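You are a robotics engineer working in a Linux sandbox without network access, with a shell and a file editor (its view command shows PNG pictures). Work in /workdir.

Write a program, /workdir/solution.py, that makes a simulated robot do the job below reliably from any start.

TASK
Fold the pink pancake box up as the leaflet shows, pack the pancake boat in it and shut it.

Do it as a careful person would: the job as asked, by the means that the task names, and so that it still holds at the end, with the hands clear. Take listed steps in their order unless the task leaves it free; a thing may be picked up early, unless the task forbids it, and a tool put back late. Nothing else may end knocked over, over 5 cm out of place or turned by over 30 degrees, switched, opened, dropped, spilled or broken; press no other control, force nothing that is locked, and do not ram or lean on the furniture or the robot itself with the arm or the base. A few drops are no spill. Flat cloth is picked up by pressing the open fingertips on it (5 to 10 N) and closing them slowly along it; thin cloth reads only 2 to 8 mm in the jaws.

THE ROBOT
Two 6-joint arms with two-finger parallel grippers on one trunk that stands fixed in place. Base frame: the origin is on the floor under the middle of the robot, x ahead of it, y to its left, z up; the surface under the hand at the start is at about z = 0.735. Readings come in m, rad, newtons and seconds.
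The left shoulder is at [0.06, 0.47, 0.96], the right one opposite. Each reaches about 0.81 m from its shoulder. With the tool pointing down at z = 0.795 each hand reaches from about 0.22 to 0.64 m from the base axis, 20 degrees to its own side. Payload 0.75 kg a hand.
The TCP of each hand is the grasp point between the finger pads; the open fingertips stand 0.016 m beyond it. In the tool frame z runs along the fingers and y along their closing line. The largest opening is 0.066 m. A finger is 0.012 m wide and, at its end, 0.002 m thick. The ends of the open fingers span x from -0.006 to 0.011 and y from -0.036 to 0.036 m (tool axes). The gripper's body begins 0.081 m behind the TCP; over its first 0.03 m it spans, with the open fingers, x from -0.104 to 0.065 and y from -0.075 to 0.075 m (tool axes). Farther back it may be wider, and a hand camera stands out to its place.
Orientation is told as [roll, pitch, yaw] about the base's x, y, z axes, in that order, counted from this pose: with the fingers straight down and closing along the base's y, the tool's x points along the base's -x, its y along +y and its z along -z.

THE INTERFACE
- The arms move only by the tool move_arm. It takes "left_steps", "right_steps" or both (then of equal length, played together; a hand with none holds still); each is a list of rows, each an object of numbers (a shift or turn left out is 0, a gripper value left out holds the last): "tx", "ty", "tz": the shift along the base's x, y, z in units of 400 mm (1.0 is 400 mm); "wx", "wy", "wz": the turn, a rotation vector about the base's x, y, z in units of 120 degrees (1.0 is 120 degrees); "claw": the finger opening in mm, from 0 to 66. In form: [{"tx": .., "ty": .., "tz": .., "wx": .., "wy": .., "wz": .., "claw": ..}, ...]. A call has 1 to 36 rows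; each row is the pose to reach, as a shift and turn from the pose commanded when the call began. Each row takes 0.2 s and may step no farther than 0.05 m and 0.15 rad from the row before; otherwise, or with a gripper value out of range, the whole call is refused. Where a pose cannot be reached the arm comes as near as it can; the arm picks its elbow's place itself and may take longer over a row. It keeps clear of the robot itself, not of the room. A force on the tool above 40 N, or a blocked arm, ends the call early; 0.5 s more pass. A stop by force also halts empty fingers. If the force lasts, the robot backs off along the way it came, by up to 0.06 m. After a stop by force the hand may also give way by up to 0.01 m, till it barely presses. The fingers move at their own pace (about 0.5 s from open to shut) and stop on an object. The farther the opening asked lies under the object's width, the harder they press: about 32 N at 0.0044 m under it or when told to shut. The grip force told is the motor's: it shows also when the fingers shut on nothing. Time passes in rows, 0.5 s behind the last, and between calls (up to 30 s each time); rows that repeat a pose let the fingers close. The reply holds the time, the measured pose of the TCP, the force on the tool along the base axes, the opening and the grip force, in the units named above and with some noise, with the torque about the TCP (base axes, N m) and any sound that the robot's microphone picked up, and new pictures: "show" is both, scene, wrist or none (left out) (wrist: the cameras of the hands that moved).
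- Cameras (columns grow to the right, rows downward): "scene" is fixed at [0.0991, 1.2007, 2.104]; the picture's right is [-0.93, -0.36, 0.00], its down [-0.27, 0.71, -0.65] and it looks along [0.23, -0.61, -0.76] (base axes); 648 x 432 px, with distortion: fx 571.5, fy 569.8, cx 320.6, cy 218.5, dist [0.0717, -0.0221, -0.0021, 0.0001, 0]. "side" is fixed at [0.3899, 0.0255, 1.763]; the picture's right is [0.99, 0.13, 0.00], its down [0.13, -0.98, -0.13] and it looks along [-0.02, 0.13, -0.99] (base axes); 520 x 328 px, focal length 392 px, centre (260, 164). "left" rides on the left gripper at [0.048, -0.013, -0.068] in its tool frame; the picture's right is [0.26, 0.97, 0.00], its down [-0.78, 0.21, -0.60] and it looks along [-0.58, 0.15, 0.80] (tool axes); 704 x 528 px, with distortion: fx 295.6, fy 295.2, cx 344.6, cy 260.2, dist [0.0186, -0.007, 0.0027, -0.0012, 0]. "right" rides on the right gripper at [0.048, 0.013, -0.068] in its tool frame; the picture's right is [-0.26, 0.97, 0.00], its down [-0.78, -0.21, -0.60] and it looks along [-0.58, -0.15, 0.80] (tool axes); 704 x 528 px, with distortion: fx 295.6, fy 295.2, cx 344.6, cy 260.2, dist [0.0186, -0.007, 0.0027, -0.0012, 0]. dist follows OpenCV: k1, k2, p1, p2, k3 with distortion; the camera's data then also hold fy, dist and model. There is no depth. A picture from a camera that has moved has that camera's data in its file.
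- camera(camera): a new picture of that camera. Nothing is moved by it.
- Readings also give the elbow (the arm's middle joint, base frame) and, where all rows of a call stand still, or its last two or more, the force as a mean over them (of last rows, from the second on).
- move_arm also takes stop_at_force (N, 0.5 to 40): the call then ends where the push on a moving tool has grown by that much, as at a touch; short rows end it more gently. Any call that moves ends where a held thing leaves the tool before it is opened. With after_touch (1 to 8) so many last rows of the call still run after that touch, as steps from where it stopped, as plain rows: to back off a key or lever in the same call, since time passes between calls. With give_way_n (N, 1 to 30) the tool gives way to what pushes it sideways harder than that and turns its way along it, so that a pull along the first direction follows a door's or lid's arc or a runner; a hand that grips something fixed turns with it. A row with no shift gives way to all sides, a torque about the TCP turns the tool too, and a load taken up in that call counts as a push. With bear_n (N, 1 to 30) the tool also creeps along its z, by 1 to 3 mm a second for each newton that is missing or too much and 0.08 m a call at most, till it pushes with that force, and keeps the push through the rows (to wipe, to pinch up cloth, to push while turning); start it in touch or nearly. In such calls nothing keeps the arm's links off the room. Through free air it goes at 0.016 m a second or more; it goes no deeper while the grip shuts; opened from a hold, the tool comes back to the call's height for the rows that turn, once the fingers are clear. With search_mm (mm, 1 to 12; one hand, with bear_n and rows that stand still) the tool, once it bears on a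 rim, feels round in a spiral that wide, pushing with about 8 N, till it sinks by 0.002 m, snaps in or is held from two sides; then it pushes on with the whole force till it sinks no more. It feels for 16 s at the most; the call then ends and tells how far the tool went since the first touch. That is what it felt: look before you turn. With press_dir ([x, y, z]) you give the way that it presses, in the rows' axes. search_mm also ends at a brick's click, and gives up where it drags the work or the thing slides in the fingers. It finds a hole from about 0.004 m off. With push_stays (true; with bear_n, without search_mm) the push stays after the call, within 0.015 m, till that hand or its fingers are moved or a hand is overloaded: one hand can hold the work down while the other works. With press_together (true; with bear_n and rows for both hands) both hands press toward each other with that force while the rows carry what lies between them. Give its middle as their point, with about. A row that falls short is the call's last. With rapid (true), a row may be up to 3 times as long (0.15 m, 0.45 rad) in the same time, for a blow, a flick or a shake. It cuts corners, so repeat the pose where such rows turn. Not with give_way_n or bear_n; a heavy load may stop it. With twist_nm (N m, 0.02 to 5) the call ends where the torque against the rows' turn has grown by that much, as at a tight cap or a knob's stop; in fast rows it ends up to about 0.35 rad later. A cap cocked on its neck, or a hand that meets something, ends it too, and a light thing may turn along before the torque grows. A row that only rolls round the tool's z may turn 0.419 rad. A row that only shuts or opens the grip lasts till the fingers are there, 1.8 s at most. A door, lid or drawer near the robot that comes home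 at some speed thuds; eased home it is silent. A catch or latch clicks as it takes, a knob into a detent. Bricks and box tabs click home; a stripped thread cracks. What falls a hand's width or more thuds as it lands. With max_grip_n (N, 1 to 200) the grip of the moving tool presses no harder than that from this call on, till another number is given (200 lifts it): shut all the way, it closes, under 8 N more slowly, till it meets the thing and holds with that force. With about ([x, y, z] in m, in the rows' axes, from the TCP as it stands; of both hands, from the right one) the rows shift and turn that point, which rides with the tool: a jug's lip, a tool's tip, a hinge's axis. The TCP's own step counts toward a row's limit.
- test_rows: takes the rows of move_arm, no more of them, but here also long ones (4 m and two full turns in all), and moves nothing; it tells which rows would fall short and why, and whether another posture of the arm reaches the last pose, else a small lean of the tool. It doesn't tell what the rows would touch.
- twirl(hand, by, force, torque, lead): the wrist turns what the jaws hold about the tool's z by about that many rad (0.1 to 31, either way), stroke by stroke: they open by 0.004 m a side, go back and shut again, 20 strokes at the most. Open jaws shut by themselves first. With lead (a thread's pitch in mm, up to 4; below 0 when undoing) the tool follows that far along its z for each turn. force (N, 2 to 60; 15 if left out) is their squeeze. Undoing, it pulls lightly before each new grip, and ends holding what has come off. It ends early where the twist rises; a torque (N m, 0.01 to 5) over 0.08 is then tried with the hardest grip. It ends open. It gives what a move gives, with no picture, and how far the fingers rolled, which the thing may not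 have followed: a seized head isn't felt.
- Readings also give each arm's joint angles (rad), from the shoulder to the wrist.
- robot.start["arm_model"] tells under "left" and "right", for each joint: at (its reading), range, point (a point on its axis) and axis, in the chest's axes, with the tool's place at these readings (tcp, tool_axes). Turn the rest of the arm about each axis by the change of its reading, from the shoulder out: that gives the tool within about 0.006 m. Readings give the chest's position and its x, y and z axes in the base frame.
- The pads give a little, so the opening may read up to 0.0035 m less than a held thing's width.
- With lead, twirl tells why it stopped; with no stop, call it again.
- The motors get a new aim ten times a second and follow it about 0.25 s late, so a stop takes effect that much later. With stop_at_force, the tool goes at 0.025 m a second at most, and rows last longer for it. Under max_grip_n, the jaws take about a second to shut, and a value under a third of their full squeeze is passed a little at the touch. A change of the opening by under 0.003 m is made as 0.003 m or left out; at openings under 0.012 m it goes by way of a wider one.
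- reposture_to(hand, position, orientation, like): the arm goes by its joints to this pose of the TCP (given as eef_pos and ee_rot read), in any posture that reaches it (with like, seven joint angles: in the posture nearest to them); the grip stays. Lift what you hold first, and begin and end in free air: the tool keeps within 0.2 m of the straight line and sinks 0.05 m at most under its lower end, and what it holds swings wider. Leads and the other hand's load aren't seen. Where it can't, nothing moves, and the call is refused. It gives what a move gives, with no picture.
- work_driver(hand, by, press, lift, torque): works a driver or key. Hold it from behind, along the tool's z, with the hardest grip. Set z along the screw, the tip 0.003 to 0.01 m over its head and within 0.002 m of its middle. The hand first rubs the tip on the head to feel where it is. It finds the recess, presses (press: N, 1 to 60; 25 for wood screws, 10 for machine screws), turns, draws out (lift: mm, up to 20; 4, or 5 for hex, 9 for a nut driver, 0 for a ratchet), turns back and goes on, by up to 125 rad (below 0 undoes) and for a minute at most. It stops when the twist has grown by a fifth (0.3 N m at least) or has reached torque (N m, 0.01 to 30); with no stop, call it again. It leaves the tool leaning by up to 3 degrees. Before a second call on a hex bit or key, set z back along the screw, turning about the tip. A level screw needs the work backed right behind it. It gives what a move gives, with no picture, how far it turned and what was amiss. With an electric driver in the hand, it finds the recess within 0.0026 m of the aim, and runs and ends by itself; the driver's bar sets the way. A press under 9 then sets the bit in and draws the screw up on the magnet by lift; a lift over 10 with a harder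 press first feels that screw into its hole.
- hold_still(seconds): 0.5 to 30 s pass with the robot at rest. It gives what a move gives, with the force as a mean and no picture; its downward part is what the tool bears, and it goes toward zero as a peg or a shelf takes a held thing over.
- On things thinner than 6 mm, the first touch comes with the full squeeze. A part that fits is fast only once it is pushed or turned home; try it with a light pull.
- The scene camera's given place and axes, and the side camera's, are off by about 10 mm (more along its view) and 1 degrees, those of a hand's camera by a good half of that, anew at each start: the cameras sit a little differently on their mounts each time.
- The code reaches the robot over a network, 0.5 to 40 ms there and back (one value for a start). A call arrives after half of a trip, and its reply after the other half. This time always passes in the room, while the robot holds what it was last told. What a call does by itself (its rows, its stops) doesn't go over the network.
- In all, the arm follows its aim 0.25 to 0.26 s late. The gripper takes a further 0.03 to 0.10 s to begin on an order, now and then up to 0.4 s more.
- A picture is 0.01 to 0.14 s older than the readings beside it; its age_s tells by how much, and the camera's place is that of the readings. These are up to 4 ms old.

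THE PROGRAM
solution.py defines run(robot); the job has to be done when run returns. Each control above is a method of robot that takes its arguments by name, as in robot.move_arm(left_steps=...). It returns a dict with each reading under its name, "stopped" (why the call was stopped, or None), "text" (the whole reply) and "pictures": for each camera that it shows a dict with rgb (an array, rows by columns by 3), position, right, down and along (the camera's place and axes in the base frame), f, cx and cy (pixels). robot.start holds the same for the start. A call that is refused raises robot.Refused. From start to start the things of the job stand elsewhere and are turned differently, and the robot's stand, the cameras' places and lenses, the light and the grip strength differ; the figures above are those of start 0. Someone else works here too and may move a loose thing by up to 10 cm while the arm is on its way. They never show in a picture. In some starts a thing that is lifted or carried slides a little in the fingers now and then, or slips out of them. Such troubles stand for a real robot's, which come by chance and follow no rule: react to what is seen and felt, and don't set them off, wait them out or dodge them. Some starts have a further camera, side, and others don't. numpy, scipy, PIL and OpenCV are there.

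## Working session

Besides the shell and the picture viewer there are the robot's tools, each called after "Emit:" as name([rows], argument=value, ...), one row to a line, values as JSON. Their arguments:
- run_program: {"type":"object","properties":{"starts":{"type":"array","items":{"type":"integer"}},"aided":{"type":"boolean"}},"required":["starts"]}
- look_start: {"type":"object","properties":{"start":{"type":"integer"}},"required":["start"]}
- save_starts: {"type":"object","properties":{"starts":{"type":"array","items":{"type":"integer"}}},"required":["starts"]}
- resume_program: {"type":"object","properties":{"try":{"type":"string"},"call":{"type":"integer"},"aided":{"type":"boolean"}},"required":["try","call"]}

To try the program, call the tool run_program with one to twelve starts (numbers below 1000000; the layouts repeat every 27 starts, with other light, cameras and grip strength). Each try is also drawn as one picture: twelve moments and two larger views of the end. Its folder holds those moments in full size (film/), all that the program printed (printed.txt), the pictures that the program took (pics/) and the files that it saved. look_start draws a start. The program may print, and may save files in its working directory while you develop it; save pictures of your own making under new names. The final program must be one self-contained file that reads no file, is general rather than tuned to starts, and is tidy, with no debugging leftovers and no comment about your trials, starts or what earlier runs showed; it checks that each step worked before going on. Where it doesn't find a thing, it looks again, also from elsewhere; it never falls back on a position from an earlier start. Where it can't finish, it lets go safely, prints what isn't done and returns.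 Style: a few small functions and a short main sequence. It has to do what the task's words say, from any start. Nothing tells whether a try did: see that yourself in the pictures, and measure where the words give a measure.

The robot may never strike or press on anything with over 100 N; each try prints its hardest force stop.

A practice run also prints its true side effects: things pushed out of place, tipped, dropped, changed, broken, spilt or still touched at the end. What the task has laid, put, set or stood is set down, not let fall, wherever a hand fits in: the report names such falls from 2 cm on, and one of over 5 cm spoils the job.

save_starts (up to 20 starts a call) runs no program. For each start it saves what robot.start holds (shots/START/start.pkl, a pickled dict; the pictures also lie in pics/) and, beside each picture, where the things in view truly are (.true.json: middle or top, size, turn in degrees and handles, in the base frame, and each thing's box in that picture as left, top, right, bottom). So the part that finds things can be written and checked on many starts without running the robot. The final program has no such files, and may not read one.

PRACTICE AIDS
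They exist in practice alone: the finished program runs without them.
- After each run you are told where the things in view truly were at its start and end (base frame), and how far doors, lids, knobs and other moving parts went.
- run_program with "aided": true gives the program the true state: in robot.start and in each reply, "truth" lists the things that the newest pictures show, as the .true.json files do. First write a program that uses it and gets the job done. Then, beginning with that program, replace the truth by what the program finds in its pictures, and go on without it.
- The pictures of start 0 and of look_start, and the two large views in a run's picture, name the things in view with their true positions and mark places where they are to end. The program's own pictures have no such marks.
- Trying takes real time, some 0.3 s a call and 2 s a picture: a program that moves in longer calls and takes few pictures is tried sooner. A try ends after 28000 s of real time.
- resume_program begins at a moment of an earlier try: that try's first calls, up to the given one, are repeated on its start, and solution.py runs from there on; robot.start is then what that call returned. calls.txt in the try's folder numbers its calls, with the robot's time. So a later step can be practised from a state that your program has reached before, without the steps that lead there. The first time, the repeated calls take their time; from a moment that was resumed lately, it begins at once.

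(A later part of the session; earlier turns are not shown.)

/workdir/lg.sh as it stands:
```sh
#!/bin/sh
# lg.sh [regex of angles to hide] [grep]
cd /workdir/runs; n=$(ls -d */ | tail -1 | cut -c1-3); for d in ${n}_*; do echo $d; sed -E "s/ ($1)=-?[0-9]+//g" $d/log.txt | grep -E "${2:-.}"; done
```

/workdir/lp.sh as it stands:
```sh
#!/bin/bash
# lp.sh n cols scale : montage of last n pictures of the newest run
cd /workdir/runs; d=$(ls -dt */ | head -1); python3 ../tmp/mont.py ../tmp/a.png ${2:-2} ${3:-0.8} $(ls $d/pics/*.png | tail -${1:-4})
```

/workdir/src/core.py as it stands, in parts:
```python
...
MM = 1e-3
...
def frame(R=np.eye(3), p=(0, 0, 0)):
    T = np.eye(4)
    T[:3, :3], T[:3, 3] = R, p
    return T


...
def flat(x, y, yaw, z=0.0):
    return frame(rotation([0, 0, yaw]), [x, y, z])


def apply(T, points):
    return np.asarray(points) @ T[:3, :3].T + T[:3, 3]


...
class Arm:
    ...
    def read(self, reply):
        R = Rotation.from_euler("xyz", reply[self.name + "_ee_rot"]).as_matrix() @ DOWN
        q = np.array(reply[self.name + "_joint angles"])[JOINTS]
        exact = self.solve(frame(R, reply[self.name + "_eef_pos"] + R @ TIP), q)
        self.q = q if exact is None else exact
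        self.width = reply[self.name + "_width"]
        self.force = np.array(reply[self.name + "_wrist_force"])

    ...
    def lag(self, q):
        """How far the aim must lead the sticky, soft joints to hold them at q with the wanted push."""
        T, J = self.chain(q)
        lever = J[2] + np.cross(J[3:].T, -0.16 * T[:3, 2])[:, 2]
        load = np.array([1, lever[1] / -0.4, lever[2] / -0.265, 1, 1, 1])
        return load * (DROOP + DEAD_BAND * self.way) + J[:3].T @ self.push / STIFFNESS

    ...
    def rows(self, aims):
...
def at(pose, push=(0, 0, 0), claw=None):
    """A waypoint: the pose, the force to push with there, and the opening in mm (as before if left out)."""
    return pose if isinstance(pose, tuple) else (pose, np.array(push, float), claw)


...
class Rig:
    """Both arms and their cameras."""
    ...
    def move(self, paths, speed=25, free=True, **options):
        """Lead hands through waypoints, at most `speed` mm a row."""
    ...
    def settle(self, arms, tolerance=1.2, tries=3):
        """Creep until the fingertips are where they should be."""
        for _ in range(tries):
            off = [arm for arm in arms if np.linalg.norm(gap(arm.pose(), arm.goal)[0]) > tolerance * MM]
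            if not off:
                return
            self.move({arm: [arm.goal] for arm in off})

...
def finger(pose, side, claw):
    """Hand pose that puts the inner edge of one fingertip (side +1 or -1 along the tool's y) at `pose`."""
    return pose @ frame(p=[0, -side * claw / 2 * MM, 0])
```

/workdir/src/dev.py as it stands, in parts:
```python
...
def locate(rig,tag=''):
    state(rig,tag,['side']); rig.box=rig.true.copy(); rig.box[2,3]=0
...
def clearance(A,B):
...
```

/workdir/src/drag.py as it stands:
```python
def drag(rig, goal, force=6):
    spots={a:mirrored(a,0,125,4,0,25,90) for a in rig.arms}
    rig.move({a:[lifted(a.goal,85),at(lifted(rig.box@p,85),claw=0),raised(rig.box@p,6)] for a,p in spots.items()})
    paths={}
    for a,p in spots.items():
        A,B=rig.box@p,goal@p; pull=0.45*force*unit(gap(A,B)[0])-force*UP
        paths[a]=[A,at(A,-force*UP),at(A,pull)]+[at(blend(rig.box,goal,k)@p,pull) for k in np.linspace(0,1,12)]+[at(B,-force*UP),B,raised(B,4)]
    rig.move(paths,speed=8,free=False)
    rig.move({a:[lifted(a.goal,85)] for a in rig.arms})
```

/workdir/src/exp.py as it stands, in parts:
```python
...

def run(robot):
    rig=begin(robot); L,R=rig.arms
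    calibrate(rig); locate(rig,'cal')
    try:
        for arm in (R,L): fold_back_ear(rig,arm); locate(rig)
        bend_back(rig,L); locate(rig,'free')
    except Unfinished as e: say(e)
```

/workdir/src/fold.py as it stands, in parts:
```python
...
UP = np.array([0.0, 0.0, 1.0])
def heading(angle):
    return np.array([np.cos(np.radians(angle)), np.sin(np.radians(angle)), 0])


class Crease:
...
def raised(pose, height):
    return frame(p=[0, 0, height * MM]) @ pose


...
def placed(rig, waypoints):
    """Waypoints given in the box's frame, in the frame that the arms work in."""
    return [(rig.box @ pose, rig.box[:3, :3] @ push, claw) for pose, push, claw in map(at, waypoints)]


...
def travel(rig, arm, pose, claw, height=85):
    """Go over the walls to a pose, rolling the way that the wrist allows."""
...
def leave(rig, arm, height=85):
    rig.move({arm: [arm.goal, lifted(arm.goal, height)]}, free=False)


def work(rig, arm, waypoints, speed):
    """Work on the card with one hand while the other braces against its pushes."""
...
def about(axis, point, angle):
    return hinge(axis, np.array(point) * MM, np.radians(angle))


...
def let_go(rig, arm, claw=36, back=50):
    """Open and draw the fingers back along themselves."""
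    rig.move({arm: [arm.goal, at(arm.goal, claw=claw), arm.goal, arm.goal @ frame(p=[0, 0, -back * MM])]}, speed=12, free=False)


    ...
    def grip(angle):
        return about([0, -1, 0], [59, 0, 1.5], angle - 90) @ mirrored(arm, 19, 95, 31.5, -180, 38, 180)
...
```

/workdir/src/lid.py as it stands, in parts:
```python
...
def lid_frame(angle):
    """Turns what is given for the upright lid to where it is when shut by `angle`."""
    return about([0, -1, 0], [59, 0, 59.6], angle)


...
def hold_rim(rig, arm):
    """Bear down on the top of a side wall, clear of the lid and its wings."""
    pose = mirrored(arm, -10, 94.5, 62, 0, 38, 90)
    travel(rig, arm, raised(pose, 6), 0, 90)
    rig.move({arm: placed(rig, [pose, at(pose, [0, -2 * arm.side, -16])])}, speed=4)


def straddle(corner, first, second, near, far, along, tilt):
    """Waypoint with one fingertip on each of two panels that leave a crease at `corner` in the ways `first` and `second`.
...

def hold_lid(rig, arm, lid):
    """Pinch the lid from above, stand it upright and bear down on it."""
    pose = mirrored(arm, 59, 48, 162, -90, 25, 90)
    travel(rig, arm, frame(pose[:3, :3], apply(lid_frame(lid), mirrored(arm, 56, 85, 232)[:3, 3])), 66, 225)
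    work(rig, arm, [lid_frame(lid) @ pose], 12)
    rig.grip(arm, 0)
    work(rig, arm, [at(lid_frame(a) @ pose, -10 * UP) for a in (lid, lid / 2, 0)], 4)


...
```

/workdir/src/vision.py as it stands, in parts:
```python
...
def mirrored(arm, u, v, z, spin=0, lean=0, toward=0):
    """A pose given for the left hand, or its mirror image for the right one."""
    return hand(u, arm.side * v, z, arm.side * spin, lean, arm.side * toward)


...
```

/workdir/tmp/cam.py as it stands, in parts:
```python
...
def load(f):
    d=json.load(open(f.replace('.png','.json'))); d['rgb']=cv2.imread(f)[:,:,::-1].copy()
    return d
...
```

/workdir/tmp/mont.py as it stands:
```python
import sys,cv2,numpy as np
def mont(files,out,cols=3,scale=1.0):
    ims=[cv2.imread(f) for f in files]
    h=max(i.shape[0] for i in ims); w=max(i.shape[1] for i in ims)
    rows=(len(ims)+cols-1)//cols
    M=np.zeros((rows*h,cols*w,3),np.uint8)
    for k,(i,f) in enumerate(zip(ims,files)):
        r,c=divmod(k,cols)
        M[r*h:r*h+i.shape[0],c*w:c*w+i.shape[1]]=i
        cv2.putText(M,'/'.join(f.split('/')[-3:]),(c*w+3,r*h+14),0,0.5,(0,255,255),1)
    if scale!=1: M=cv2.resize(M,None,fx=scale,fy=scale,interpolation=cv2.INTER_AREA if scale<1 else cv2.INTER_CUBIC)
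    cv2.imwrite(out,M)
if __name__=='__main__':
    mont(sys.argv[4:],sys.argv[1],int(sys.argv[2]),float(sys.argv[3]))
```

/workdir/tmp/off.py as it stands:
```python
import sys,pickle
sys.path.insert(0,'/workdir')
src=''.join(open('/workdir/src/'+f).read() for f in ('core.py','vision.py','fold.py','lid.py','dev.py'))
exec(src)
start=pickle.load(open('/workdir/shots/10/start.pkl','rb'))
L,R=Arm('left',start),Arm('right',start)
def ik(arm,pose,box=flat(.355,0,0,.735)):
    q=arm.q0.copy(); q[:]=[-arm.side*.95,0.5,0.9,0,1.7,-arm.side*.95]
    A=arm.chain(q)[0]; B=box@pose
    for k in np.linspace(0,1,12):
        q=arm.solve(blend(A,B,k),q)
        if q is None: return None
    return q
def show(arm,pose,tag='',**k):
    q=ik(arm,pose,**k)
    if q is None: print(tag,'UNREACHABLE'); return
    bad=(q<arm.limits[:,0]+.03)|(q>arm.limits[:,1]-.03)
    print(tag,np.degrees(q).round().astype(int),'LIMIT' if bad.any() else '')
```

View /workdir/runs/041_start37/film.png

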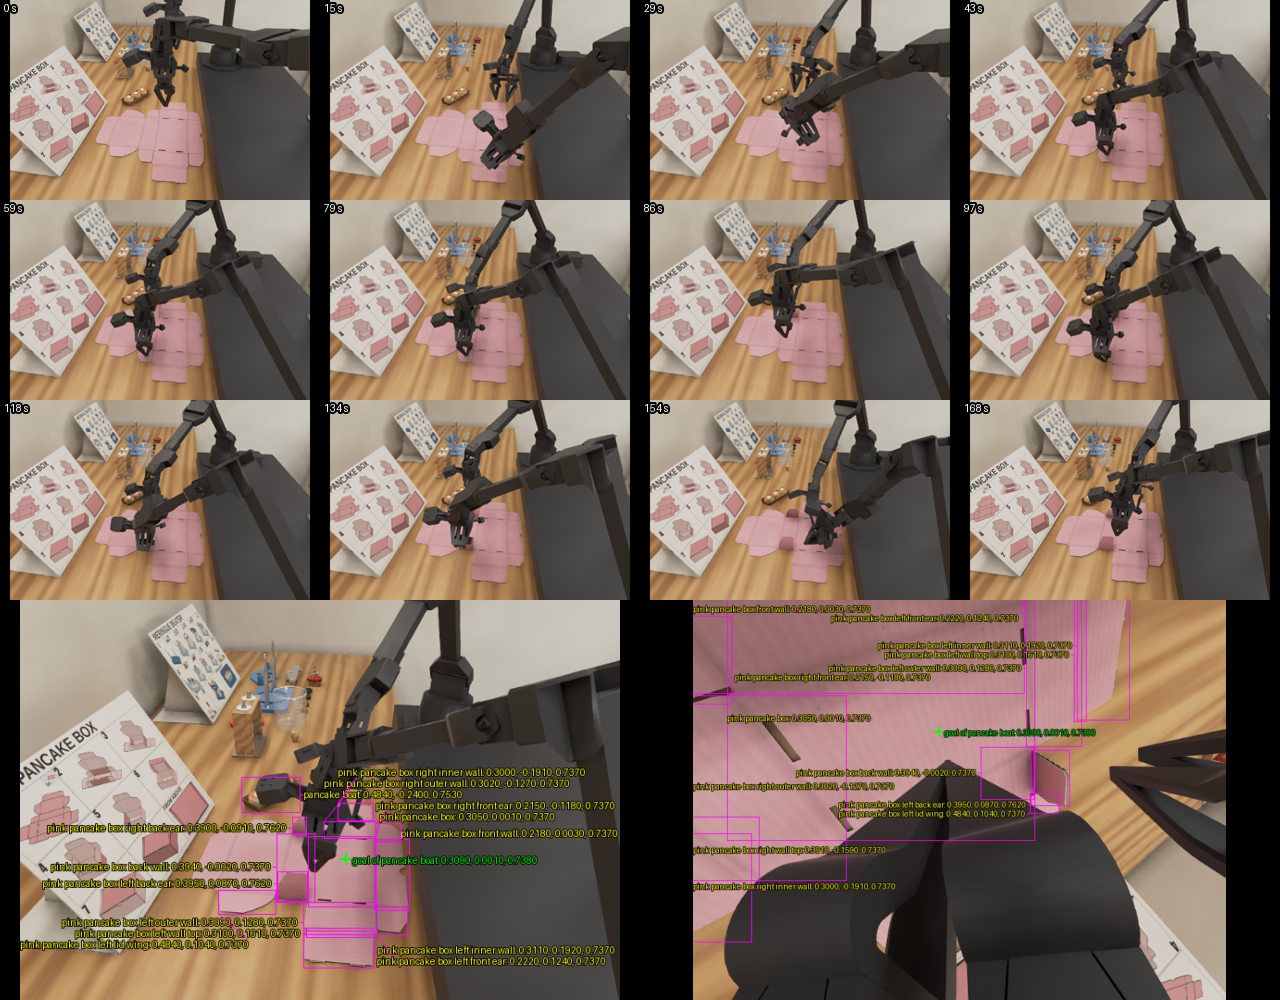

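```bash
cd /workdir
python3 - <<'E'
s=open('src/lid.py').read()
i=s.index('def hold_lid')
s=s[:i]+'''def both(rig, waypoints, speed):
    """Lead the hands along mirrored ways, so that their pushes on the box cancel."""
    return rig.move({arm: placed(rig, waypoints(arm)) for arm in rig.arms}, speed=speed, free=False)


def swing_wings(rig, lid):
    """Pinch both wings and swing them in."""
    def pinch(arm, angle, lid):
        pose = about([0, 1, 0], [59, 0, 138], 5) @ mirrored(arm, 59, 117, 138, -90, 15, 90)
        return lid_frame(lid) @ about(arm.side * UP, [59, 86.9 * arm.side, 0], angle) @ pose
    back = frame(p=[0, 0, -0.04])
    for arm in rig.arms:
        travel(rig, arm, pinch(arm, 0, lid) @ back, 60, 170)
    both(rig, lambda arm: [pinch(arm, 0, lid), at(pinch(arm, 0, lid), claw=0), pinch(arm, 0, lid)], 10)
    state(rig,'  pinched %.1f %.1f'%(rig.left.width/MM,rig.right.width/MM),['side'],both=True)
    both(rig, lambda arm: [at(pinch(arm, a, np.interp(a, [0, 60], [lid, 8])), -4 * UP) for a in range(0, 91, 15)], 8)
    state(rig,'  swung',['side','scene'],both=True)
    rig.robot.hold_still(seconds=6)
    both(rig, lambda arm: [pinch(arm, 72, 4), pinch(arm, 55, 0), at(pinch(arm, 55, 0), claw=30), pinch(arm, 55, 0) @ back], 8)


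def squeeze_wings(rig):
    """Lead the wings on with the near fingers, then squeeze them against the lid."""
    def peg(arm, angle, room, force=0):
        u, v = np.array([59, 86.9]) + 38 * heading(90 + angle)[:2]
        claw = 62 + room - u
        return at(mirrored(arm, u + claw / 2, v + np.interp(angle, [100, 140], [4, 0]), 124, -90, 35, 90), force * heading(-90 * arm.side), claw)
    for arm in rig.arms:
        pose, _, claw = peg(arm, 25, 25)
        travel(rig, arm, pose, claw, 175)
    both(rig, lambda arm: [peg(arm, 50, 12), peg(arm, 70, 8, 1.5), peg(arm, 90, 4, 2.5)], 6)
    state(rig,'  led',['side'],both=True)
    both(rig, lambda arm: [peg(arm, 105, 2, 3), peg(arm, 120, 0, 2.5), peg(arm, 135, 0, 1.5), peg(arm, 150, 0, 0.5), peg(arm, 168, 0)], 4)
    state(rig,'  squeezed %.1f %.1f'%(rig.left.width/MM,rig.right.width/MM),['side','scene'],both=True)
    rig.robot.hold_still(seconds=7)
    both(rig, lambda arm: [peg(arm, 145, 2), peg(arm, 120, 5), peg(arm, 95, 10), peg(arm, 65, 15), raised(peg(arm, 45, 15)[0], 50)], 8)


def crease_tuck(rig, arm, lid):
    """Pinch the tuck flap and bend it over while bearing down on the lid."""
    def pinch(angle, lid):
        return lid_frame(lid) @ about([0, -1, 0], [59, 0, 174.3], angle) @ mirrored(arm, 59, 20, 192, -90, 25, 90)
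    back = frame(p=[0, 0, -0.055])
    travel(rig, arm, pinch(0, lid) @ back, 60, 240)
    work(rig, arm, [pinch(0, lid)], 10)
    rig.grip(arm, 0)
    state(rig,'  pinched %.1f'%(arm.width/MM),['side'])
    work(rig, arm, [at(pinch(a, lid), [a / 50, 0, -9]) for a in range(0, 91, 15)], 8)
    state(rig,'  bent',['side','scene'])
    rig.robot.hold_still(seconds=5)
    work(rig, arm, [at(pinch(72, lid), [1, 0, -6]), pinch(55, lid)], 8)
    let_go(rig, arm, 30, 60)


def shut(rig, arm, peak=132):
    """Take lid and tuck flap between the fingers, lower the flap behind the front wall and press the lid home."""
    def astride(lid, tuck, near, far, force=0):
        pose, claw = straddle(np.array([59, 20 * arm.side, 174.3]), np.array([-np.sin(np.radians(tuck)), 0, np.cos(np.radians(tuck))]), -UP, near, far, heading(90 * arm.side), 25)
        return at(lid_frame(lid) @ pose, -force * UP, claw)

    def peg(lid, tuck, lean, claw, force=0):
        spot = apply(lid_frame(lid) @ about([0, -1, 0], [59, 0, 174.3], tuck), np.array([60.5, 20 * arm.side, 174.3 + 38]) * MM)
        pose = frame(p=spot) @ about([0, 1, 0], [0, 0, 0], lean) @ mirrored(arm, 0, 0, 0, -90, 25, 90)
        return at(finger(pose, -np.sign(pose[0, 1]), claw), -force * UP, claw)
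    pose, _, claw = peg(0, 35, 15, 66)
    travel(rig, arm, pose, claw, 235)
    work(rig, arm, [peg(2, 55, 15, 66), peg(8, 70, 15, 64, 4), peg(15, 85, 12, 58, 6)], 5)
    state(rig,'  pegged',['side','scene'])
    work(rig, arm, [astride(20, 100, 38, 30, 6), astride(22, 115, 38, 33, 5), astride(25, peak, 36, 33, 4)], 4)
    state(rig,'  squeezed %.1f'%(arm.width/MM),['side','scene'])
    work(rig, arm, [astride(a, peak, 36, 33, 3) for a in np.linspace(30, 72, 6)], 8)
    state(rig,'  lowered',['side','scene'])
    work(rig, arm, [astride(73, 118, 30, 30, 3), astride(74, 104, 22, 28, 3), astride(75, 85, 18, 28, 3)], 5)
    state(rig,'  eased',['side','scene'])

    def press(lid, force):
        pose = frame(p=apply(lid_frame(lid), np.array([61, 20 * arm.side, 146]) * MM)) @ about([0, 1, 0], [0, 0, 0], -8) @ mirrored(arm, 0, 0, 0, -90, 20, 90)
        return at(finger(pose, np.sign(pose[0, 1]), 60), -force * UP, 60)
    work(rig, arm, [press(76, 3), press(90, 5), press(90, 12)], 4)
    state(rig,'  pressed',['side','scene'])
    rig.robot.hold_still(seconds=10)
    leave(rig, arm, 120)
'''
open('src/lid.py','w').write(s)
open('src/exp.py','w').write('''def run(robot):
    rig=restore(robot,'039_start10/packed'); L,R=rig.arms
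    locate(rig)
    swing_wings(rig,-17); locate(rig,'free')
    squeeze_wings(rig); locate(rig,'free')
    travel(rig,R,mirrored(R,0,220,170,-90,25,90),30,170)
    save(rig,'wings')
    crease_tuck(rig,L,rig.angles.get('lid',0)); locate(rig,'free')
    save(rig,'tuck')
    shut(rig,L); locate(rig,'free')
    rig.robot.hold_still(seconds=10); state(rig,'later',['side','scene'])
''')
E
cat > tmp/dry.py <<'E'
"""Dry run: a fake robot that follows the aims exactly; checks reach, limits and hand clearance."""
import sys,pickle,os
os.chdir('/workdir/tmp')
exec(open('/workdir/solution.py').read())
class Fake:
    Refused=Exception
    def __init__(s): s.start=pickle.load(open('/workdir/shots/10/start.pkl','rb'))
    def hold_still(s,**k): return {'text':''}
worst=[99]
def play(self,aims,**o):
    n=max(len(a) for a in aims.values())
    for i in range(n):
        for arm,a in aims.items():
            arm.aim=a[min(i,len(a)-1)][0]; arm.q=arm.aim-arm.lag(arm.aim)-arm.trim
        if i%2==0: worst[0]=min(worst[0],clearance(self.left.pose(),self.right.pose()))
    for arm,a in aims.items():
        r=arm.rows(a); P=np.array([[x[k] for k in('tx','ty','tz')] for x in r])*.4
        if len(P)>1 and np.linalg.norm(np.diff(P,axis=0),axis=1).max()>.05: print('LONG ROW')
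    self.robot.n+=1
    return True
Rig.play=play
def state(rig,tag='',cams=(),both=False):
    rig.angles={}; rig.true=rig.box
    print(tag,'clear %d'%worst[0],*[np.degrees(a.q).round().astype(int) for a in rig.arms]); worst[0]=99
def save(rig,name): pass
def say(*a): print(*a)
_restore=restore
def restore(robot,path):
    rig=_restore(robot,path)
    if os.environ.get('BOX'): rig.box=flat(*eval(os.environ['BOX']))
    return rig
run(Fake())
E
./mk.sh core.py vision.py fold.py lid.py dev.py drag.py exp.py; python3 tmp/dry.py
```

```text
 clear 99 [ 44   5 115   9  52  36] [ 58  16 110 -14  49 -15]
  pinched 66.0 57.8 clear 81 [ 34  49  50  24  92 -58] [ 33  41  65  25  83 -52]
  swung clear 38 [ 57  23  95 -22  45  67] [ 58  22  97 -25  47  81]
free clear 52 [46 19 91  3 54  7] [48 16 96  0 52 21]
  led clear 99 [ 37  27  96  43  45 -84] [ 38  23 103  44  37 -77]
  squeezed 66.0 57.8 clear 44 [ 40  33  86  39  46 -77] [ 41  29  93  40  39 -69]
free clear 54 [ 33  22  94  39  53 -81] [ 34  16 102  39  45 -73]
  pinched 66.0 clear 99 [ 46  35  64  20  65 -54] [ 30   1 121  28  47 -70]
  bent clear 99 [  68   37  111 -137   66   69] [ 30   1 121  28  47 -70]
free clear 99 [ 67  12 115 -91  28  37] [ 30   1 121  28  47 -70]
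  pegged clear 99 [ 45  37  68  28  69 -54] [ 30   1 121  28  47 -70]
  squeezed 66.0 clear 99 [ 51  29  87  18  43 -54] [ 30   1 121  28  47 -70]
  lowered clear 99 [  72   33  114 -118   36   74] [ 30   1 121  28  47 -70]
  eased clear 99 [ 60  27 104   2  19 -38] [ 30   1 121  28  47 -70]
  pressed clear 99 [ 60  31  99   9  29 -42] [ 30   1 121  28  47 -70]
free clear 99 [ 60  24  96   7  39 -39] [ 30   1 121  28  47 -70]
later clear 99 [ 60  24  96   7  39 -39] [ 30   1 121  28  47 -70]
```

Emit:
resume_program(try="039_start10", call=345, aided=true)

```text
start 10: the program ran to its end; ended at 691 s after 71 calls; force stops 1, the hardest at 40 N; side effects: none; picture: runs/042_start10/film.png
truly, at the start (base frame, m): pink pancake box middle [0.305, 0.002, 0.736], turned -92.0 degrees; pancake boat middle [0.484, -0.24, 0.753], turned 55.0 degrees; pink pancake box inside top [0.309, 0.001, 0.738], turned -92.0 degrees; pink pancake box left outer wall middle [0.309, 0.129, 0.736], turned to -0.0 degrees (shut 90.0, open 0.0); pink pancake box left back ear middle [0.395, 0.12, 0.736], turned to 0.0 degrees (shut 90.0, open 0.0); pink pancake box left wall top middle [0.31, 0.161, 0.736], turned to 0.0 degrees (shut 90.0, open 0.0); pink pancake box left inner wall middle [0.311, 0.193, 0.736], turned to 0.0 degrees (shut 90.0, open 0.0); pink pancake box right inner wall middle [0.3, -0.19, 0.736], turned to 0.0 degrees (shut 90.0, open 0.0); pink pancake box back wall middle [0.393, -0.001, 0.736], turned to -0.0 degrees (shut 90.0, open 0.0); pink pancake box left front ear middle [0.222, 0.125, 0.736], turned to -0.0 degrees (shut 90.0, open 0.0); pink pancake box right wall top middle [0.301, -0.158, 0.736], turned to 0.0 degrees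 (shut 90.0, open 0.0); pink pancake box left lid wing middle [0.484, 0.105, 0.736], turned to 0.0 degrees (shut 90.0, open 0.0); pink pancake box right outer wall middle [0.302, -0.126, 0.736], turned to -0.0 degrees (shut 90.0, open 0.0); pink pancake box front wall middle [0.218, 0.004, 0.736], turned to 0.0 degrees (shut 90.0, open 0.0); pink pancake box right back ear middle [0.389, -0.122, 0.736], turned to 0.0 degrees (shut 90.0, open 0.0); pink pancake box lid middle [0.48, -0.003, 0.736], turned to -0.0 degrees (shut 90.0, open 0.0)
truly, at the end (base frame, m): pink pancake box middle [0.261, -0.005, 0.737], turned -94.0 degrees; pancake boat middle [0.279, -0.009, 0.756], turned 84.0 degrees; pink pancake box inside top [0.265, -0.006, 0.738], turned -94.0 degrees; pink pancake box lid middle [0.31, -0.008, 0.851], turned to 9.1 degrees (shut 90.0, open 0.0); pink pancake box tuck flap middle [0.275, -0.006, 0.908], turned to 80.2 degrees (shut 90.0, open 0.0); pink pancake box left lid wing middle [0.302, 0.095, 0.85], turned to 43.9 degrees (shut 90.0, open 0.0); pink pancake box left wall top middle [0.266, 0.09, 0.794], turned to 94.9 degrees (shut 90.0, open 0.0); pink pancake box back wall middle [0.319, -0.009, 0.766], turned to 90.1 degrees (shut 90.0, open 0.0); pink pancake box right lid wing middle [0.288, -0.109, 0.85], turned to 47.1 degrees (shut 90.0, open 0.0); pink pancake box left inner wall middle [0.266, 0.086, 0.765], turned to 84.4 degrees (shut 90.0, open 0.0); pink pancake box left outer wall middle [0.267, 0.093, 0.766], turned to 89.5 degrees (shut 90.0, open 0.0); pink pancake box front wall middle [0.201, -0.002, 0.765], turned to 89.5 degrees (shut 90.0, open 0.0); pink pancake box right wall top middle [0.255, -0.1, 0.794], turned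 to 94.9 degrees (shut 90.0, open 0.0); pink pancake box left front ear middle [0.233, 0.092, 0.764], turned to 89.5 degrees (shut 90.0, open 0.0); pink pancake box right inner wall middle [0.255, -0.097, 0.765], turned to 84.3 degrees (shut 90.0, open 0.0); pink pancake box right back ear middle [0.288, -0.102, 0.764], turned to 89.5 degrees (shut 90.0, open 0.0)
truly, parts that move: pink pancake box left outer wall turns from 90 (shut) to 0 (open) degrees: -0 at the start, -0 to 89.5 on the way, 89.5 at the end; pink pancake box left back ear turns from 90 (shut) to 0 (open) degrees: 0 at the start, 0 to 89.5 on the way, 89.5 at the end; pink pancake box left wall top turns from 90 (shut) to 0 (open) degrees: 0 at the start, 0 to 95.5 on the way, 94.9 at the end; pink pancake box left inner wall turns from 90 (shut) to 0 (open) degrees: 0 at the start, 0 to 92.2 on the way, 84.4 at the end; pink pancake box right inner wall turns from 90 (shut) to 0 (open) degrees: 0 at the start, 0 to 88.3 on the way, 84.3 at the end; pink pancake box back wall turns from 90 (shut) to 0 (open) degrees: -0 at the start, -0 to 91.3 on the way, 90.1 at the end; pink pancake box left front ear turns from 90 (shut) to 0 (open) degrees: -0 at the start, -0 to 89.6 on the way, 89.5 at the end; pink pancake box right wall top turns from 90 (shut) to 0 (open) degrees: 0 at the start, 0 to 95.4 on the way, 94.9 at the end
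```

```bash
cd /workdir; ./lg.sh '[LR][bf]E|[LR][io]W|[LR]Wt'
```

```text
042_start10
#346  box [53 -2 0] -1.7 t0 Rlidwing=-1 fW=89 lid=-17 | r tip [8 -151 110] err [0 0 0] F [3 7 -3]
#356   pinched 1.8 1.8 box [44 -4 5] -1.1 t2 bW=89 lid=-19 | l tip [138 112 137] err [0 0 3] F [12 -8 1] | r tip [130 -122 133] err [-1 0 -2] F [1 1 3]
#359   swung box [45 -5 4] -1.7 t3 Llidwing=89 Rlidwing=90 lid=8 | l tip [73 82 138] err [-1 -2 5] F [-3 5 6] | r tip [69 -90 133] err [1 -1 0] F [-4 -8 7]
#362 free box [49 -5 0] -1.1 t0 Llidwing=51 Rlidwing=52 lid=-3 | l tip [84 106 183] err [0 -3 6] F [2 -2 -4] | r tip [78 -115 176] err [0 1 0] F [0 0 -4]
#370   led box [15 -4 1] -1.1 t0 Llidwing=52 Rlidwing=53 bW=91 lid=4 | l tip [95 85 126] err [0 -1 2] F [-4 6 2] | r tip [91 -96 125] err [0 0 1] F [-5 -8 2]
#373   squeezed 10.5 10.3 box [26 -2 25] -0.8 t24 Llidwing=75 Rlidwing=76 lid=8 | l tip [140 86 118] err [33 41 -6] F [-8 24 0] | r tip [137 -94 117] err [32 -38 -7] F [-9 -25 3]
#376 free box [9 -4 0] -1.1 t0 Llidwing=51 Rlidwing=52 bW=90 lid=1 | l tip [106 110 178] err [0 -2 4] F [0 -1 -5] | r tip [102 -123 174] err [0 0 0] F [-1 1 -5]
SAVED wings call 377
#382   pinched 1.8 box [9 -4 0] -1.1 t0 Llidwing=51 Rlidwing=52 bW=90 lid=1 | l tip [64 18 190] err [-2 3 -2] F [-1 2 5]
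#385   bent box [11 -5 14] -1.0 t14 Llidwing=51 Rlidwing=52 bW=90 fW=90 lid=21 tuck=82 | l tip [50 17 171] err [2 2 -3] F [-2 2 12]
#389 free box [16 -8 0] -2.3 t0 Llidwing=51 Rlidwing=52 fW=90 lid=3 tuck=47 | l tip [5 40 218] err [-2 -2 4] F [3 -6 -3]
SAVED tuck call 389
#395   pegged box [17 -7 0] -2.3 t0 Llidwing=50 Rlidwing=52 bW=91 fW=90 lid=21 tuck=77 | l tip [33 12 159] err [-4 1 0] F [5 -7 3]
#398   squeezed 30.5 box [18 -7 0] -2.3 t0 Llidwing=49 Rlidwing=51 bW=91 fW=90 lid=24 tuck=126 | l tip [26 12 139] err [-2 0 6] F [4 -5 4]
STOPPED None ["row 10 (row 10: the arm would meet the robot's body; short by 0.007 m and 0.07 rad)"]
#402   lowered box [-40 -7 1] -1.7 t0 Llidwing=45 Rlidwing=47 bW=91 fW=90 lid=28 tuck=144 | l tip [-2 14 93] err [0 0 0] F [0 2 2]
STOPPED None ["row 3 (row 3: the arm would meet the robot's body; short by 0.005 m and 0.017 rad)"]
#406   eased box [-40 -7 1] -1.7 t0 Llidwing=44 Rlidwing=47 bW=91 fW=90 lid=27 tuck=143 | l tip [-2 13 92] err [0 0 0] F [0 0 3]
STOPPED stopped in row 22 (left hand): the force on the tool passed its limit at 40 N (the readings are from after the stop); the commanded pose is now the measured one []
#410   pressed box [-44 -8 6] -1.7 t6 Llidwing=44 Rlidwing=47 bW=91 fW=90 lid=14 tuck=93 | l tip [-14 11 92] err [0 0 0] F [-2 3 2]
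#413 free box [-44 -8 1] -1.7 t0 Llidwing=44 Rlidwing=47 bW=90 fW=90 lid=9 tuck=80 | l tip [-14 10 120] err [-1 -1 0] F [0 0 -5]
#416 later box [-44 -8 1] -1.7 t0 Llidwing=44 Rlidwing=47 bW=90 fW=90 lid=9 tuck=80 | l tip [-14 10 120] err [-1 -1 0] F [0 0 -5]
```

```bash
cd /workdir
python3 - <<'E'
s=open('src/lid.py').read()
i=s.index('def swing_wings'); j=s.index('def shut')
s=s[:i]+'''def tuck_wings(rig, lid):
    """Pinch both wings, swing them in and lower the lid until the side walls hold them."""
    def pinch(arm, angle, lid):
        return lid_frame(lid) @ about(arm.side * UP, [59, 86.9 * arm.side, 0], angle) @ mirrored(arm, 59, 114, 139, -90, 12, 90)
    back = frame(p=[0, 0, -0.03])
    for arm in rig.arms:
        travel(rig, arm, pinch(arm, 0, lid) @ back, 60, 170)
    both(rig, lambda arm: [pinch(arm, 0, lid), at(pinch(arm, 0, lid), claw=0), pinch(arm, 0, lid)], 10)
    state(rig,'  pinched %.1f %.1f'%(rig.left.width/MM,rig.right.width/MM),['side'],both=True)
    both(rig, lambda arm: [at(pinch(arm, a, np.interp(a, [0, 60], [lid, 0])), -4 * UP) for a in np.linspace(0, 91, 7)], 8)
    state(rig,'  swung',['side'],both=True)
    both(rig, lambda arm: [at(pinch(arm, 91, a), -4 * UP) for a in range(5, 31, 5)], 6)
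    state(rig,'  entered',['side'],both=True)
    both(rig, lambda arm: [at(pinch(arm, 91, a), -4 * UP) for a in range(35, 56, 5)], 6)
    state(rig,'  lowered',['side','scene'],both=True)
    rig.robot.hold_still(seconds=4)

    def away(arm):
        pose, out = pinch(arm, 91, 55), frame(p=[0, 0.012 * arm.side, 0])
        return [at(pose, claw=14), pose, out @ pose @ back, frame(p=[0, 0.07 * arm.side, 0]) @ pose @ back]
    both(rig, away, 10)


def crease_tuck(rig, arm, lid):
    """Pinch the tuck flap from the side and bend it over."""
    def pinch(angle, lid):
        return lid_frame(lid) @ about([0, -1, 0], [59, 0, 174.3], angle) @ mirrored(arm, 59, 70, 198, SPIN, 90, 90)
    back = frame(p=[0, 0, -0.045])
    rig.move({arm: placed(rig, [mirrored(arm, -30, 170, 150, -90, 45, 90), at(pinch(0, lid) @ back, claw=50)])})
    rig.settle([arm])
    work(rig, arm, [pinch(0, lid)], 10)
    rig.grip(arm, 0)
    state(rig,'  pinched %.1f'%(arm.width/MM),['side'])
    work(rig, arm, [pinch(a, np.interp(a, [0, 45], [lid, 42])) for a in np.linspace(0, 88, 7)], 8)
    state(rig,'  bent',['side','scene'],both=True)
    rig.robot.hold_still(seconds=6)
    work(rig, arm, [pinch(70, 42), pinch(52, 42)], 8)
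    let_go(rig, arm, 16, 45)
    rig.move({arm: placed(rig, [mirrored(arm, -30, 150, 190, -90, 45, 90)])})


SPIN = -90


'''+s[j:]
s=s.replace("pose = mirrored(arm, -10, 94.5, 62, 0, 38, 90)","pose = mirrored(arm, 10, 94.5, 62, 0, 38, 90)")
s=s.replace('''    pose, _, claw = peg(0, 35, 15, 66)
    travel(rig, arm, pose, claw, 235)
    work(rig, arm, [peg(2, 55, 15, 66), peg(8, 70, 15, 64, 4), peg(15, 85, 12, 58, 6)], 5)''','''    pose, _, claw = peg(38, 25, 10, 66)
    travel(rig, arm, pose, claw, 190)
    work(rig, arm, [astride(42, 50, 38, 25), astride(43, 70, 38, 28, 4), astride(45, 85, 38, 30, 6)], 5)''')
s=s.replace("[astride(20, 100, 38, 30, 6), astride(22, 115, 38, 33, 5), astride(25, peak, 36, 33, 4)]","[astride(46, 100, 38, 30, 6), astride(47, peak, 36, 30, 6)]")
s=s.replace("astride(a, peak, 36, 33, 3) for a in np.linspace(30, 72, 6)","astride(a, peak, 36, 30, 5) for a in np.linspace(52, 72, 4)")
s=s.replace("def shut(rig, arm, peak=132)","def shut(rig, arm, peak=120)").replace("astride(73, 118, 30, 30, 3), ","astride(73, 112, 30, 30, 4), ")
open('src/lid.py','w').write(s)
open('src/exp.py','w').write('''def run(robot):
    rig=restore(robot,'039_start10/packed'); L,R=rig.arms
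    locate(rig)
    tuck_wings(rig,-17); locate(rig,'free')
    save(rig,'wings')
    travel(rig,R,mirrored(R,0,170,110,0,38,90),0,110)
    hold_rim(rig,R); locate(rig,'held')
    crease_tuck(rig,L,rig.angles.get('lid',50)); locate(rig,'free')
    save(rig,'tuck')
    shut(rig,L); leave(rig,R,120); locate(rig,'free')
    rig.robot.hold_still(seconds=10); state(rig,'later',['side','scene'])
''')
E
./mk.sh core.py vision.py fold.py lid.py dev.py drag.py exp.py; python3 tmp/dry.py
```

```text
 clear 99 [ 44   5 115   9  52  36] [ 58  16 110 -14  49 -15]
  pinched 66.0 57.8 clear 62 [ 36  47  52  19  89 -57] [ 35  40  66  20  80 -50]
  swung clear 21 [ 53  30  80 -11  63  55] [ 54  28  83 -12  62  67]
  entered clear 19 [ 68  25 105 -58  45 107] [ 70  26 104 -55  51 114]
  lowered clear 24 [ 78  37 111 -91  62 147] [ 80  39 107 -82  67 148]
free clear 21 [ 79  29 129 -95  63 157] [ 83  30 125 -83  67 158]
held clear 99 [ 79  29 129 -95  63 157] [ 39  27 113  68  28 -13]Traceback (most recent call last):
  File "/workdir/tmp/dry.py", line 32, in <module>
    run(Fake())
    ~~~^^^^^^^^
  File "<string>", line 879, in run
  File "<string>", line 744, in crease_tuck
  File "<string>", line 224, in move
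  File "<string>", line 136, in lead
  File "<string>", line 121, in joints
Unfinished: the left hand cannot reach [0.019 0.162 0.124]
```

```bash
cd /workdir; cat > tmp/t.py <<'E'
exec(open('/workdir/tmp/off.py').read())
B=flat(.358,0,0,.735)
arm=L
for spin in (-90,90):
  for a,lid in ((0,50),(45,42),(88,42)):
    show(arm,lid_frame(lid) @ about([0, -1, 0], [59, 0, 174.3], a) @ mirrored(arm, 59, 70, 198, spin, 90, 90),'spin %d a %d'%(spin,a),box=B)
print(np.degrees(arm.limits).round())
E
python3 tmp/t.py
```

```text
spin -90 a 0 [  37   35  128  125   80 -216] LIMIT
spin -90 a 45 [  36   36  127  125   80 -253] LIMIT
spin -90 a 88 [ 35  40 125 124  81  63] 
spin 90 a 0 [ 36  36 127 125  80 -36] 
spin 90 a 45 [ 35  36 126 124  80 -72] 
spin 90 a 88 [  35   39  124  124   81 -116] 
[[-175.  175.]
 [-104.   70.]
 [   2.  178.]
 [-175.  175.]
 [-105.  126.]
 [-175.  175.]]
```

```bash
cd /workdir; python3 - <<'E'
s=open('src/lid.py').read()
s=s.replace("mirrored(arm, 59, 70, 198, SPIN, 90, 90)","mirrored(arm, 59, 70, 200, 90, 90, 90)").replace("SPIN = -90\n\n\n","")
s=s.replace("[mirrored(arm, -30, 170, 150, -90, 45, 90), at(pinch(0, lid) @ back, claw=50)]","[mirrored(arm, -40, 180, 130, 20, 10, 90), at(pinch(0, lid) @ back, claw=50)]")
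s=s.replace("[mirrored(arm, -30, 150, 190, -90, 45, 90)]","[mirrored(arm, -30, 150, 190, -20, 30, 90)]")
open('src/lid.py','w').write(s)
E
./mk.sh core.py vision.py fold.py lid.py dev.py drag.py exp.py; python3 tmp/dry.py
```

```text
 clear 99 [ 44   5 115   9  52  36] [ 58  16 110 -14  49 -15]
  pinched 66.0 57.8 clear 62 [ 36  47  52  19  89 -57] [ 35  40  66  20  80 -50]
  swung clear 21 [ 53  30  80 -11  63  55] [ 54  28  83 -12  62  67]
  entered clear 19 [ 68  25 105 -58  45 107] [ 70  26 104 -55  51 114]
  lowered clear 24 [ 78  37 111 -91  62 147] [ 80  39 107 -82  67 148]
free clear 21 [ 79  29 129 -95  63 157] [ 83  30 125 -83  67 158]
held clear 99 [ 79  29 129 -95  63 157] [ 39  27 113  68  28 -13]
  pinched 66.0 clear 99 [ 35  37 124 119  81 -33] [ 39  27 113  68  28 -13]
  bent clear 99 [  34   41  121  118   81 -114] [ 39  27 113  68  28 -13]
free clear 99 [ 37   6 111  33  50  -5] [ 39  27 113  68  28 -13]
  pegged clear 95 [ 54  27  93  20  40 -54] [ 39  27 113  68  28 -13]
  squeezed 66.0 clear 97 [ 61  24 104 -19  18 -22] [ 39  27 113  68  28 -13]
  lowered clear 99 [  72   32  115 -115   33   72] [ 39  27 113  68  28 -13]
  eased clear 96 [ 60  27 104   2  19 -38] [ 39  27 113  68  28 -13]
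  pressed clear 72 [ 60  31  99   9  29 -42] [ 39  27 113  68  28 -13]
free clear 73 [ 60  24  96   7  39 -39] [ 39  19 112  55  33   3]
later clear 99 [ 60  24  96   7  39 -39] [ 39  19 112  55  33   3]
```

Emit:
resume_program(try="039_start10", call=345, aided=true)

```text
start 10: the program ran to its end; ended at 682 s after 70 calls; force stops 0; side effects: none; picture: runs/043_start10/film.png
truly, at the start (base frame, m): pink pancake box middle [0.305, 0.002, 0.736], turned -92.0 degrees; pancake boat middle [0.484, -0.24, 0.753], turned 55.0 degrees; pink pancake box inside top [0.309, 0.001, 0.738], turned -92.0 degrees; pink pancake box left outer wall middle [0.309, 0.129, 0.736], turned to -0.0 degrees (shut 90.0, open 0.0); pink pancake box left back ear middle [0.395, 0.12, 0.736], turned to 0.0 degrees (shut 90.0, open 0.0); pink pancake box left wall top middle [0.31, 0.161, 0.736], turned to 0.0 degrees (shut 90.0, open 0.0); pink pancake box left inner wall middle [0.311, 0.193, 0.736], turned to 0.0 degrees (shut 90.0, open 0.0); pink pancake box right inner wall middle [0.3, -0.19, 0.736], turned to 0.0 degrees (shut 90.0, open 0.0); pink pancake box back wall middle [0.393, -0.001, 0.736], turned to -0.0 degrees (shut 90.0, open 0.0); pink pancake box left front ear middle [0.222, 0.125, 0.736], turned to -0.0 degrees (shut 90.0, open 0.0); pink pancake box right wall top middle [0.301, -0.158, 0.736], turned to 0.0 degrees (shut 90.0, open 0.0); pink pancake box left lid wing middle [0.484, 0.105, 0.736], turned to 0.0 degrees (shut 90.0, open 0.0); pink pancake box right outer wall middle [0.302, -0.126, 0.736], turned to -0.0 degrees (shut 90.0, open 0.0); pink pancake box front wall middle [0.218, 0.004, 0.736], turned to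 0.0 degrees (shut 90.0, open 0.0); pink pancake box right back ear middle [0.389, -0.122, 0.736], turned to 0.0 degrees (shut 90.0, open 0.0); pink pancake box lid middle [0.48, -0.003, 0.736], turned to -0.0 degrees (shut 90.0, open 0.0)
truly, at the end (base frame, m): pink pancake box middle [0.357, -0.002, 0.736], turned -94.0 degrees; pancake boat middle [0.373, -0.008, 0.756], turned 86.0 degrees; pink pancake box inside top [0.361, -0.002, 0.738], turned -94.0 degrees; pink pancake box right wall top middle [0.351, -0.097, 0.794], turned to 94.8 degrees (shut 90.0, open 0.0); pink pancake box right lid wing middle [0.352, -0.09, 0.771], turned to 87.8 degrees (shut 90.0, open 0.0); pink pancake box right outer wall middle [0.351, -0.1, 0.766], turned to 89.6 degrees (shut 90.0, open 0.0); pink pancake box right inner wall middle [0.351, -0.094, 0.765], turned to 85.5 degrees (shut 90.0, open 0.0); pink pancake box right back ear middle [0.383, -0.099, 0.764], turned to 89.5 degrees (shut 90.0, open 0.0); pink pancake box lid middle [0.358, -0.002, 0.792], turned to 91.4 degrees (shut 90.0, open 0.0); pink pancake box front wall middle [0.298, 0.002, 0.765], turned to 89.5 degrees (shut 90.0, open 0.0); pink pancake box tuck flap middle [0.301, 0.002, 0.764], turned to 88.2 degrees (shut 90.0, open 0.0); pink pancake box left wall top middle [0.364, 0.093, 0.794], turned to 93.8 degrees (shut 90.0, open 0.0); pink pancake box left front ear middle [0.331, 0.095, 0.764], turned to 89.5 degrees (shut 90.0, open 0.0); pink pancake box left lid wing middle [0.364, 0.085, 0.771], turned to 88.9 degrees (shut 90.0, open 0.0); pink pancake box left inner wall middle [0.364, 0.089, 0.766], turned to 85.5 degrees (shut 90.0, open 0.0); pink pancake box left outer wall middle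 [0.364, 0.096, 0.766], turned to 89.5 degrees (shut 90.0, open 0.0)
truly, parts that move: pink pancake box left outer wall turns from 90 (shut) to 0 (open) degrees: -0 at the start, -0 to 89.6 on the way, 89.5 at the end; pink pancake box left back ear turns from 90 (shut) to 0 (open) degrees: 0 at the start, 0 to 89.5 on the way, 89.5 at the end; pink pancake box left wall top turns from 90 (shut) to 0 (open) degrees: 0 at the start, 0 to 95.2 on the way, 93.8 at the end; pink pancake box left inner wall turns from 90 (shut) to 0 (open) degrees: 0 at the start, 0 to 92.1 on the way, 85.5 at the end; pink pancake box right inner wall turns from 90 (shut) to 0 (open) degrees: 0 at the start, 0 to 88.3 on the way, 85.5 at the end; pink pancake box back wall turns from 90 (shut) to 0 (open) degrees: -0 at the start, -0 to 91.3 on the way, 90.9 at the end; pink pancake box left front ear turns from 90 (shut) to 0 (open) degrees: -0 at the start, -0 to 89.6 on the way, 89.5 at the end; pink pancake box right wall top turns from 90 (shut) to 0 (open) degrees: 0 at the start, 0 to 95 on the way, 94.8 at the end
```

```bash
cd /workdir; ./lg.sh '[LR][bf]E|[LR][io]W|[LR]Wt'
```

```text
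043_start10
#346  box [53 -2 0] -1.7 t0 Rlidwing=-1 fW=89 lid=-17 | r tip [8 -151 110] err [0 0 0] F [3 7 -3]
#356   pinched 1.8 1.8 box [52 -2 1] -1.7 t0 bW=89 lid=-16 | l tip [139 110 140] err [0 1 4] F [5 -3 1] | r tip [131 -118 135] err [-1 0 -1] F [-1 -1 4]
#358   swung box [53 -3 1] -1.7 t1 Llidwing=91 Rlidwing=90 | l tip [87 82 143] err [0 -1 4] F [-5 8 6] | r tip [82 -90 138] err [0 -1 -1] F [-4 -8 4]
#360   entered box [53 -3 1] -2.3 t0 Llidwing=92 Rlidwing=91 lid=29 | l tip [47 83 117] err [-4 -1 2] F [-2 1 7] | r tip [44 -88 113] err [-2 0 -2] F [0 0 7]
#363   lowered box [54 -3 0] -2.3 t0 Llidwing=91 Rlidwing=90 lid=55 | l tip [29 84 82] err [-5 0 -1] F [-1 -2 3] | r tip [27 -88 80] err [-2 0 -3] F [-1 -4 8]
#366 free box [54 -3 0] -2.3 t0 Llidwing=82 Rlidwing=82 fW=89 | l tip [8 153 97] err [-1 -2 2] F [0 -4 -6] | r tip [0 -156 93] err [0 1 -1] F [0 4 -5]
SAVED wings call 366
STOPPED None ["row 11 (row 11: the arm can't take that pose from this posture; short by 0.009 m and 0.07 rad)"]
#374 held box [54 -2 1] -2.3 t0 Llidwing=82 Rlidwing=82 bW=91 fW=89 lid=30 | r tip [60 -98 61] err [-1 0 -1] F [2 2 20]
#381   pinched 1.8 box [54 -2 1] -2.3 t1 Llidwing=82 Rlidwing=82 bW=91 fW=89 lid=29 | l tip [46 66 180] err [0 -2 -2] F [-3 2 2]
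#384   bent box [50 -2 0] -1.1 t0 Llidwing=83 Rlidwing=83 bW=91 lid=33 tuck=87 | l tip [25 68 142] err [5 -1 14] F [-4 0 15] | r tip [59 -97 61] err [-2 1 -1] F [1 2 20]
#389 free box [52 -2 1] -1.7 t0 Llidwing=86 Rlidwing=86 bW=91 fW=90 lid=39 tuck=50 | l tip [30 146 195] err [0 -2 5] F [0 -1 -4]
SAVED tuck call 389
#396   pegged box [52 -2 0] -1.7 t0 Llidwing=88 Rlidwing=88 bW=91 fW=90 lid=50 tuck=74 | l tip [19 19 116] err [-8 0 -3] F [4 -6 0] | r tip [58 -98 61] err [-2 1 -1] F [2 2 21]
#399   squeezed 35.7 box [52 -2 0] -2.3 t0 Llidwing=88 Rlidwing=88 bW=91 fW=90 lid=55 tuck=107 | l tip [22 17 107] err [-12 -1 -4] F [0 -5 1] | r tip [59 -98 61] err [-2 1 -1] F [0 2 21]
#402   lowered box [52 -2 0] -2.3 t0 Llidwing=88 Rlidwing=88 fW=91 lid=74 tuck=108 | l tip [11 16 74] err [-10 -2 1] F [-5 5 12] | r tip [59 -98 61] err [-2 1 -1] F [1 0 20]
#405   eased box [52 -2 0] -2.3 t0 Llidwing=88 Rlidwing=88 fW=90 lid=76 tuck=100 | l tip [11 20 79] err [0 1 1] F [-3 6 4] | r tip [59 -98 61] err [-2 1 -1] F [-1 2 22]
#408   pressed box [52 -2 0] -2.3 t0 Llidwing=89 Rlidwing=88 fW=89 lid=91 tuck=88 | l tip [-6 22 55] err [-2 3 -3] F [-1 2 15] | r tip [59 -98 61] err [-2 1 -1] F [2 1 21]
#412 free box [52 -2 0] -2.3 t0 Llidwing=89 Rlidwing=88 fW=90 lid=91 tuck=88 | r tip [59 -97 118] err [-2 2 -2] F [-1 1 -5]
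#415 later box [52 -2 0] -2.3 t0 Llidwing=89 Rlidwing=88 fW=90 lid=91 tuck=88 | r tip [59 -97 118] err [-2 2 -2] F [-1 1 -5]
```

```bash
cd /workdir
mkdir -p keep; cp -r src keep/src_043; ./lp.sh 12 4 0.55
```

```text
(no output)
```

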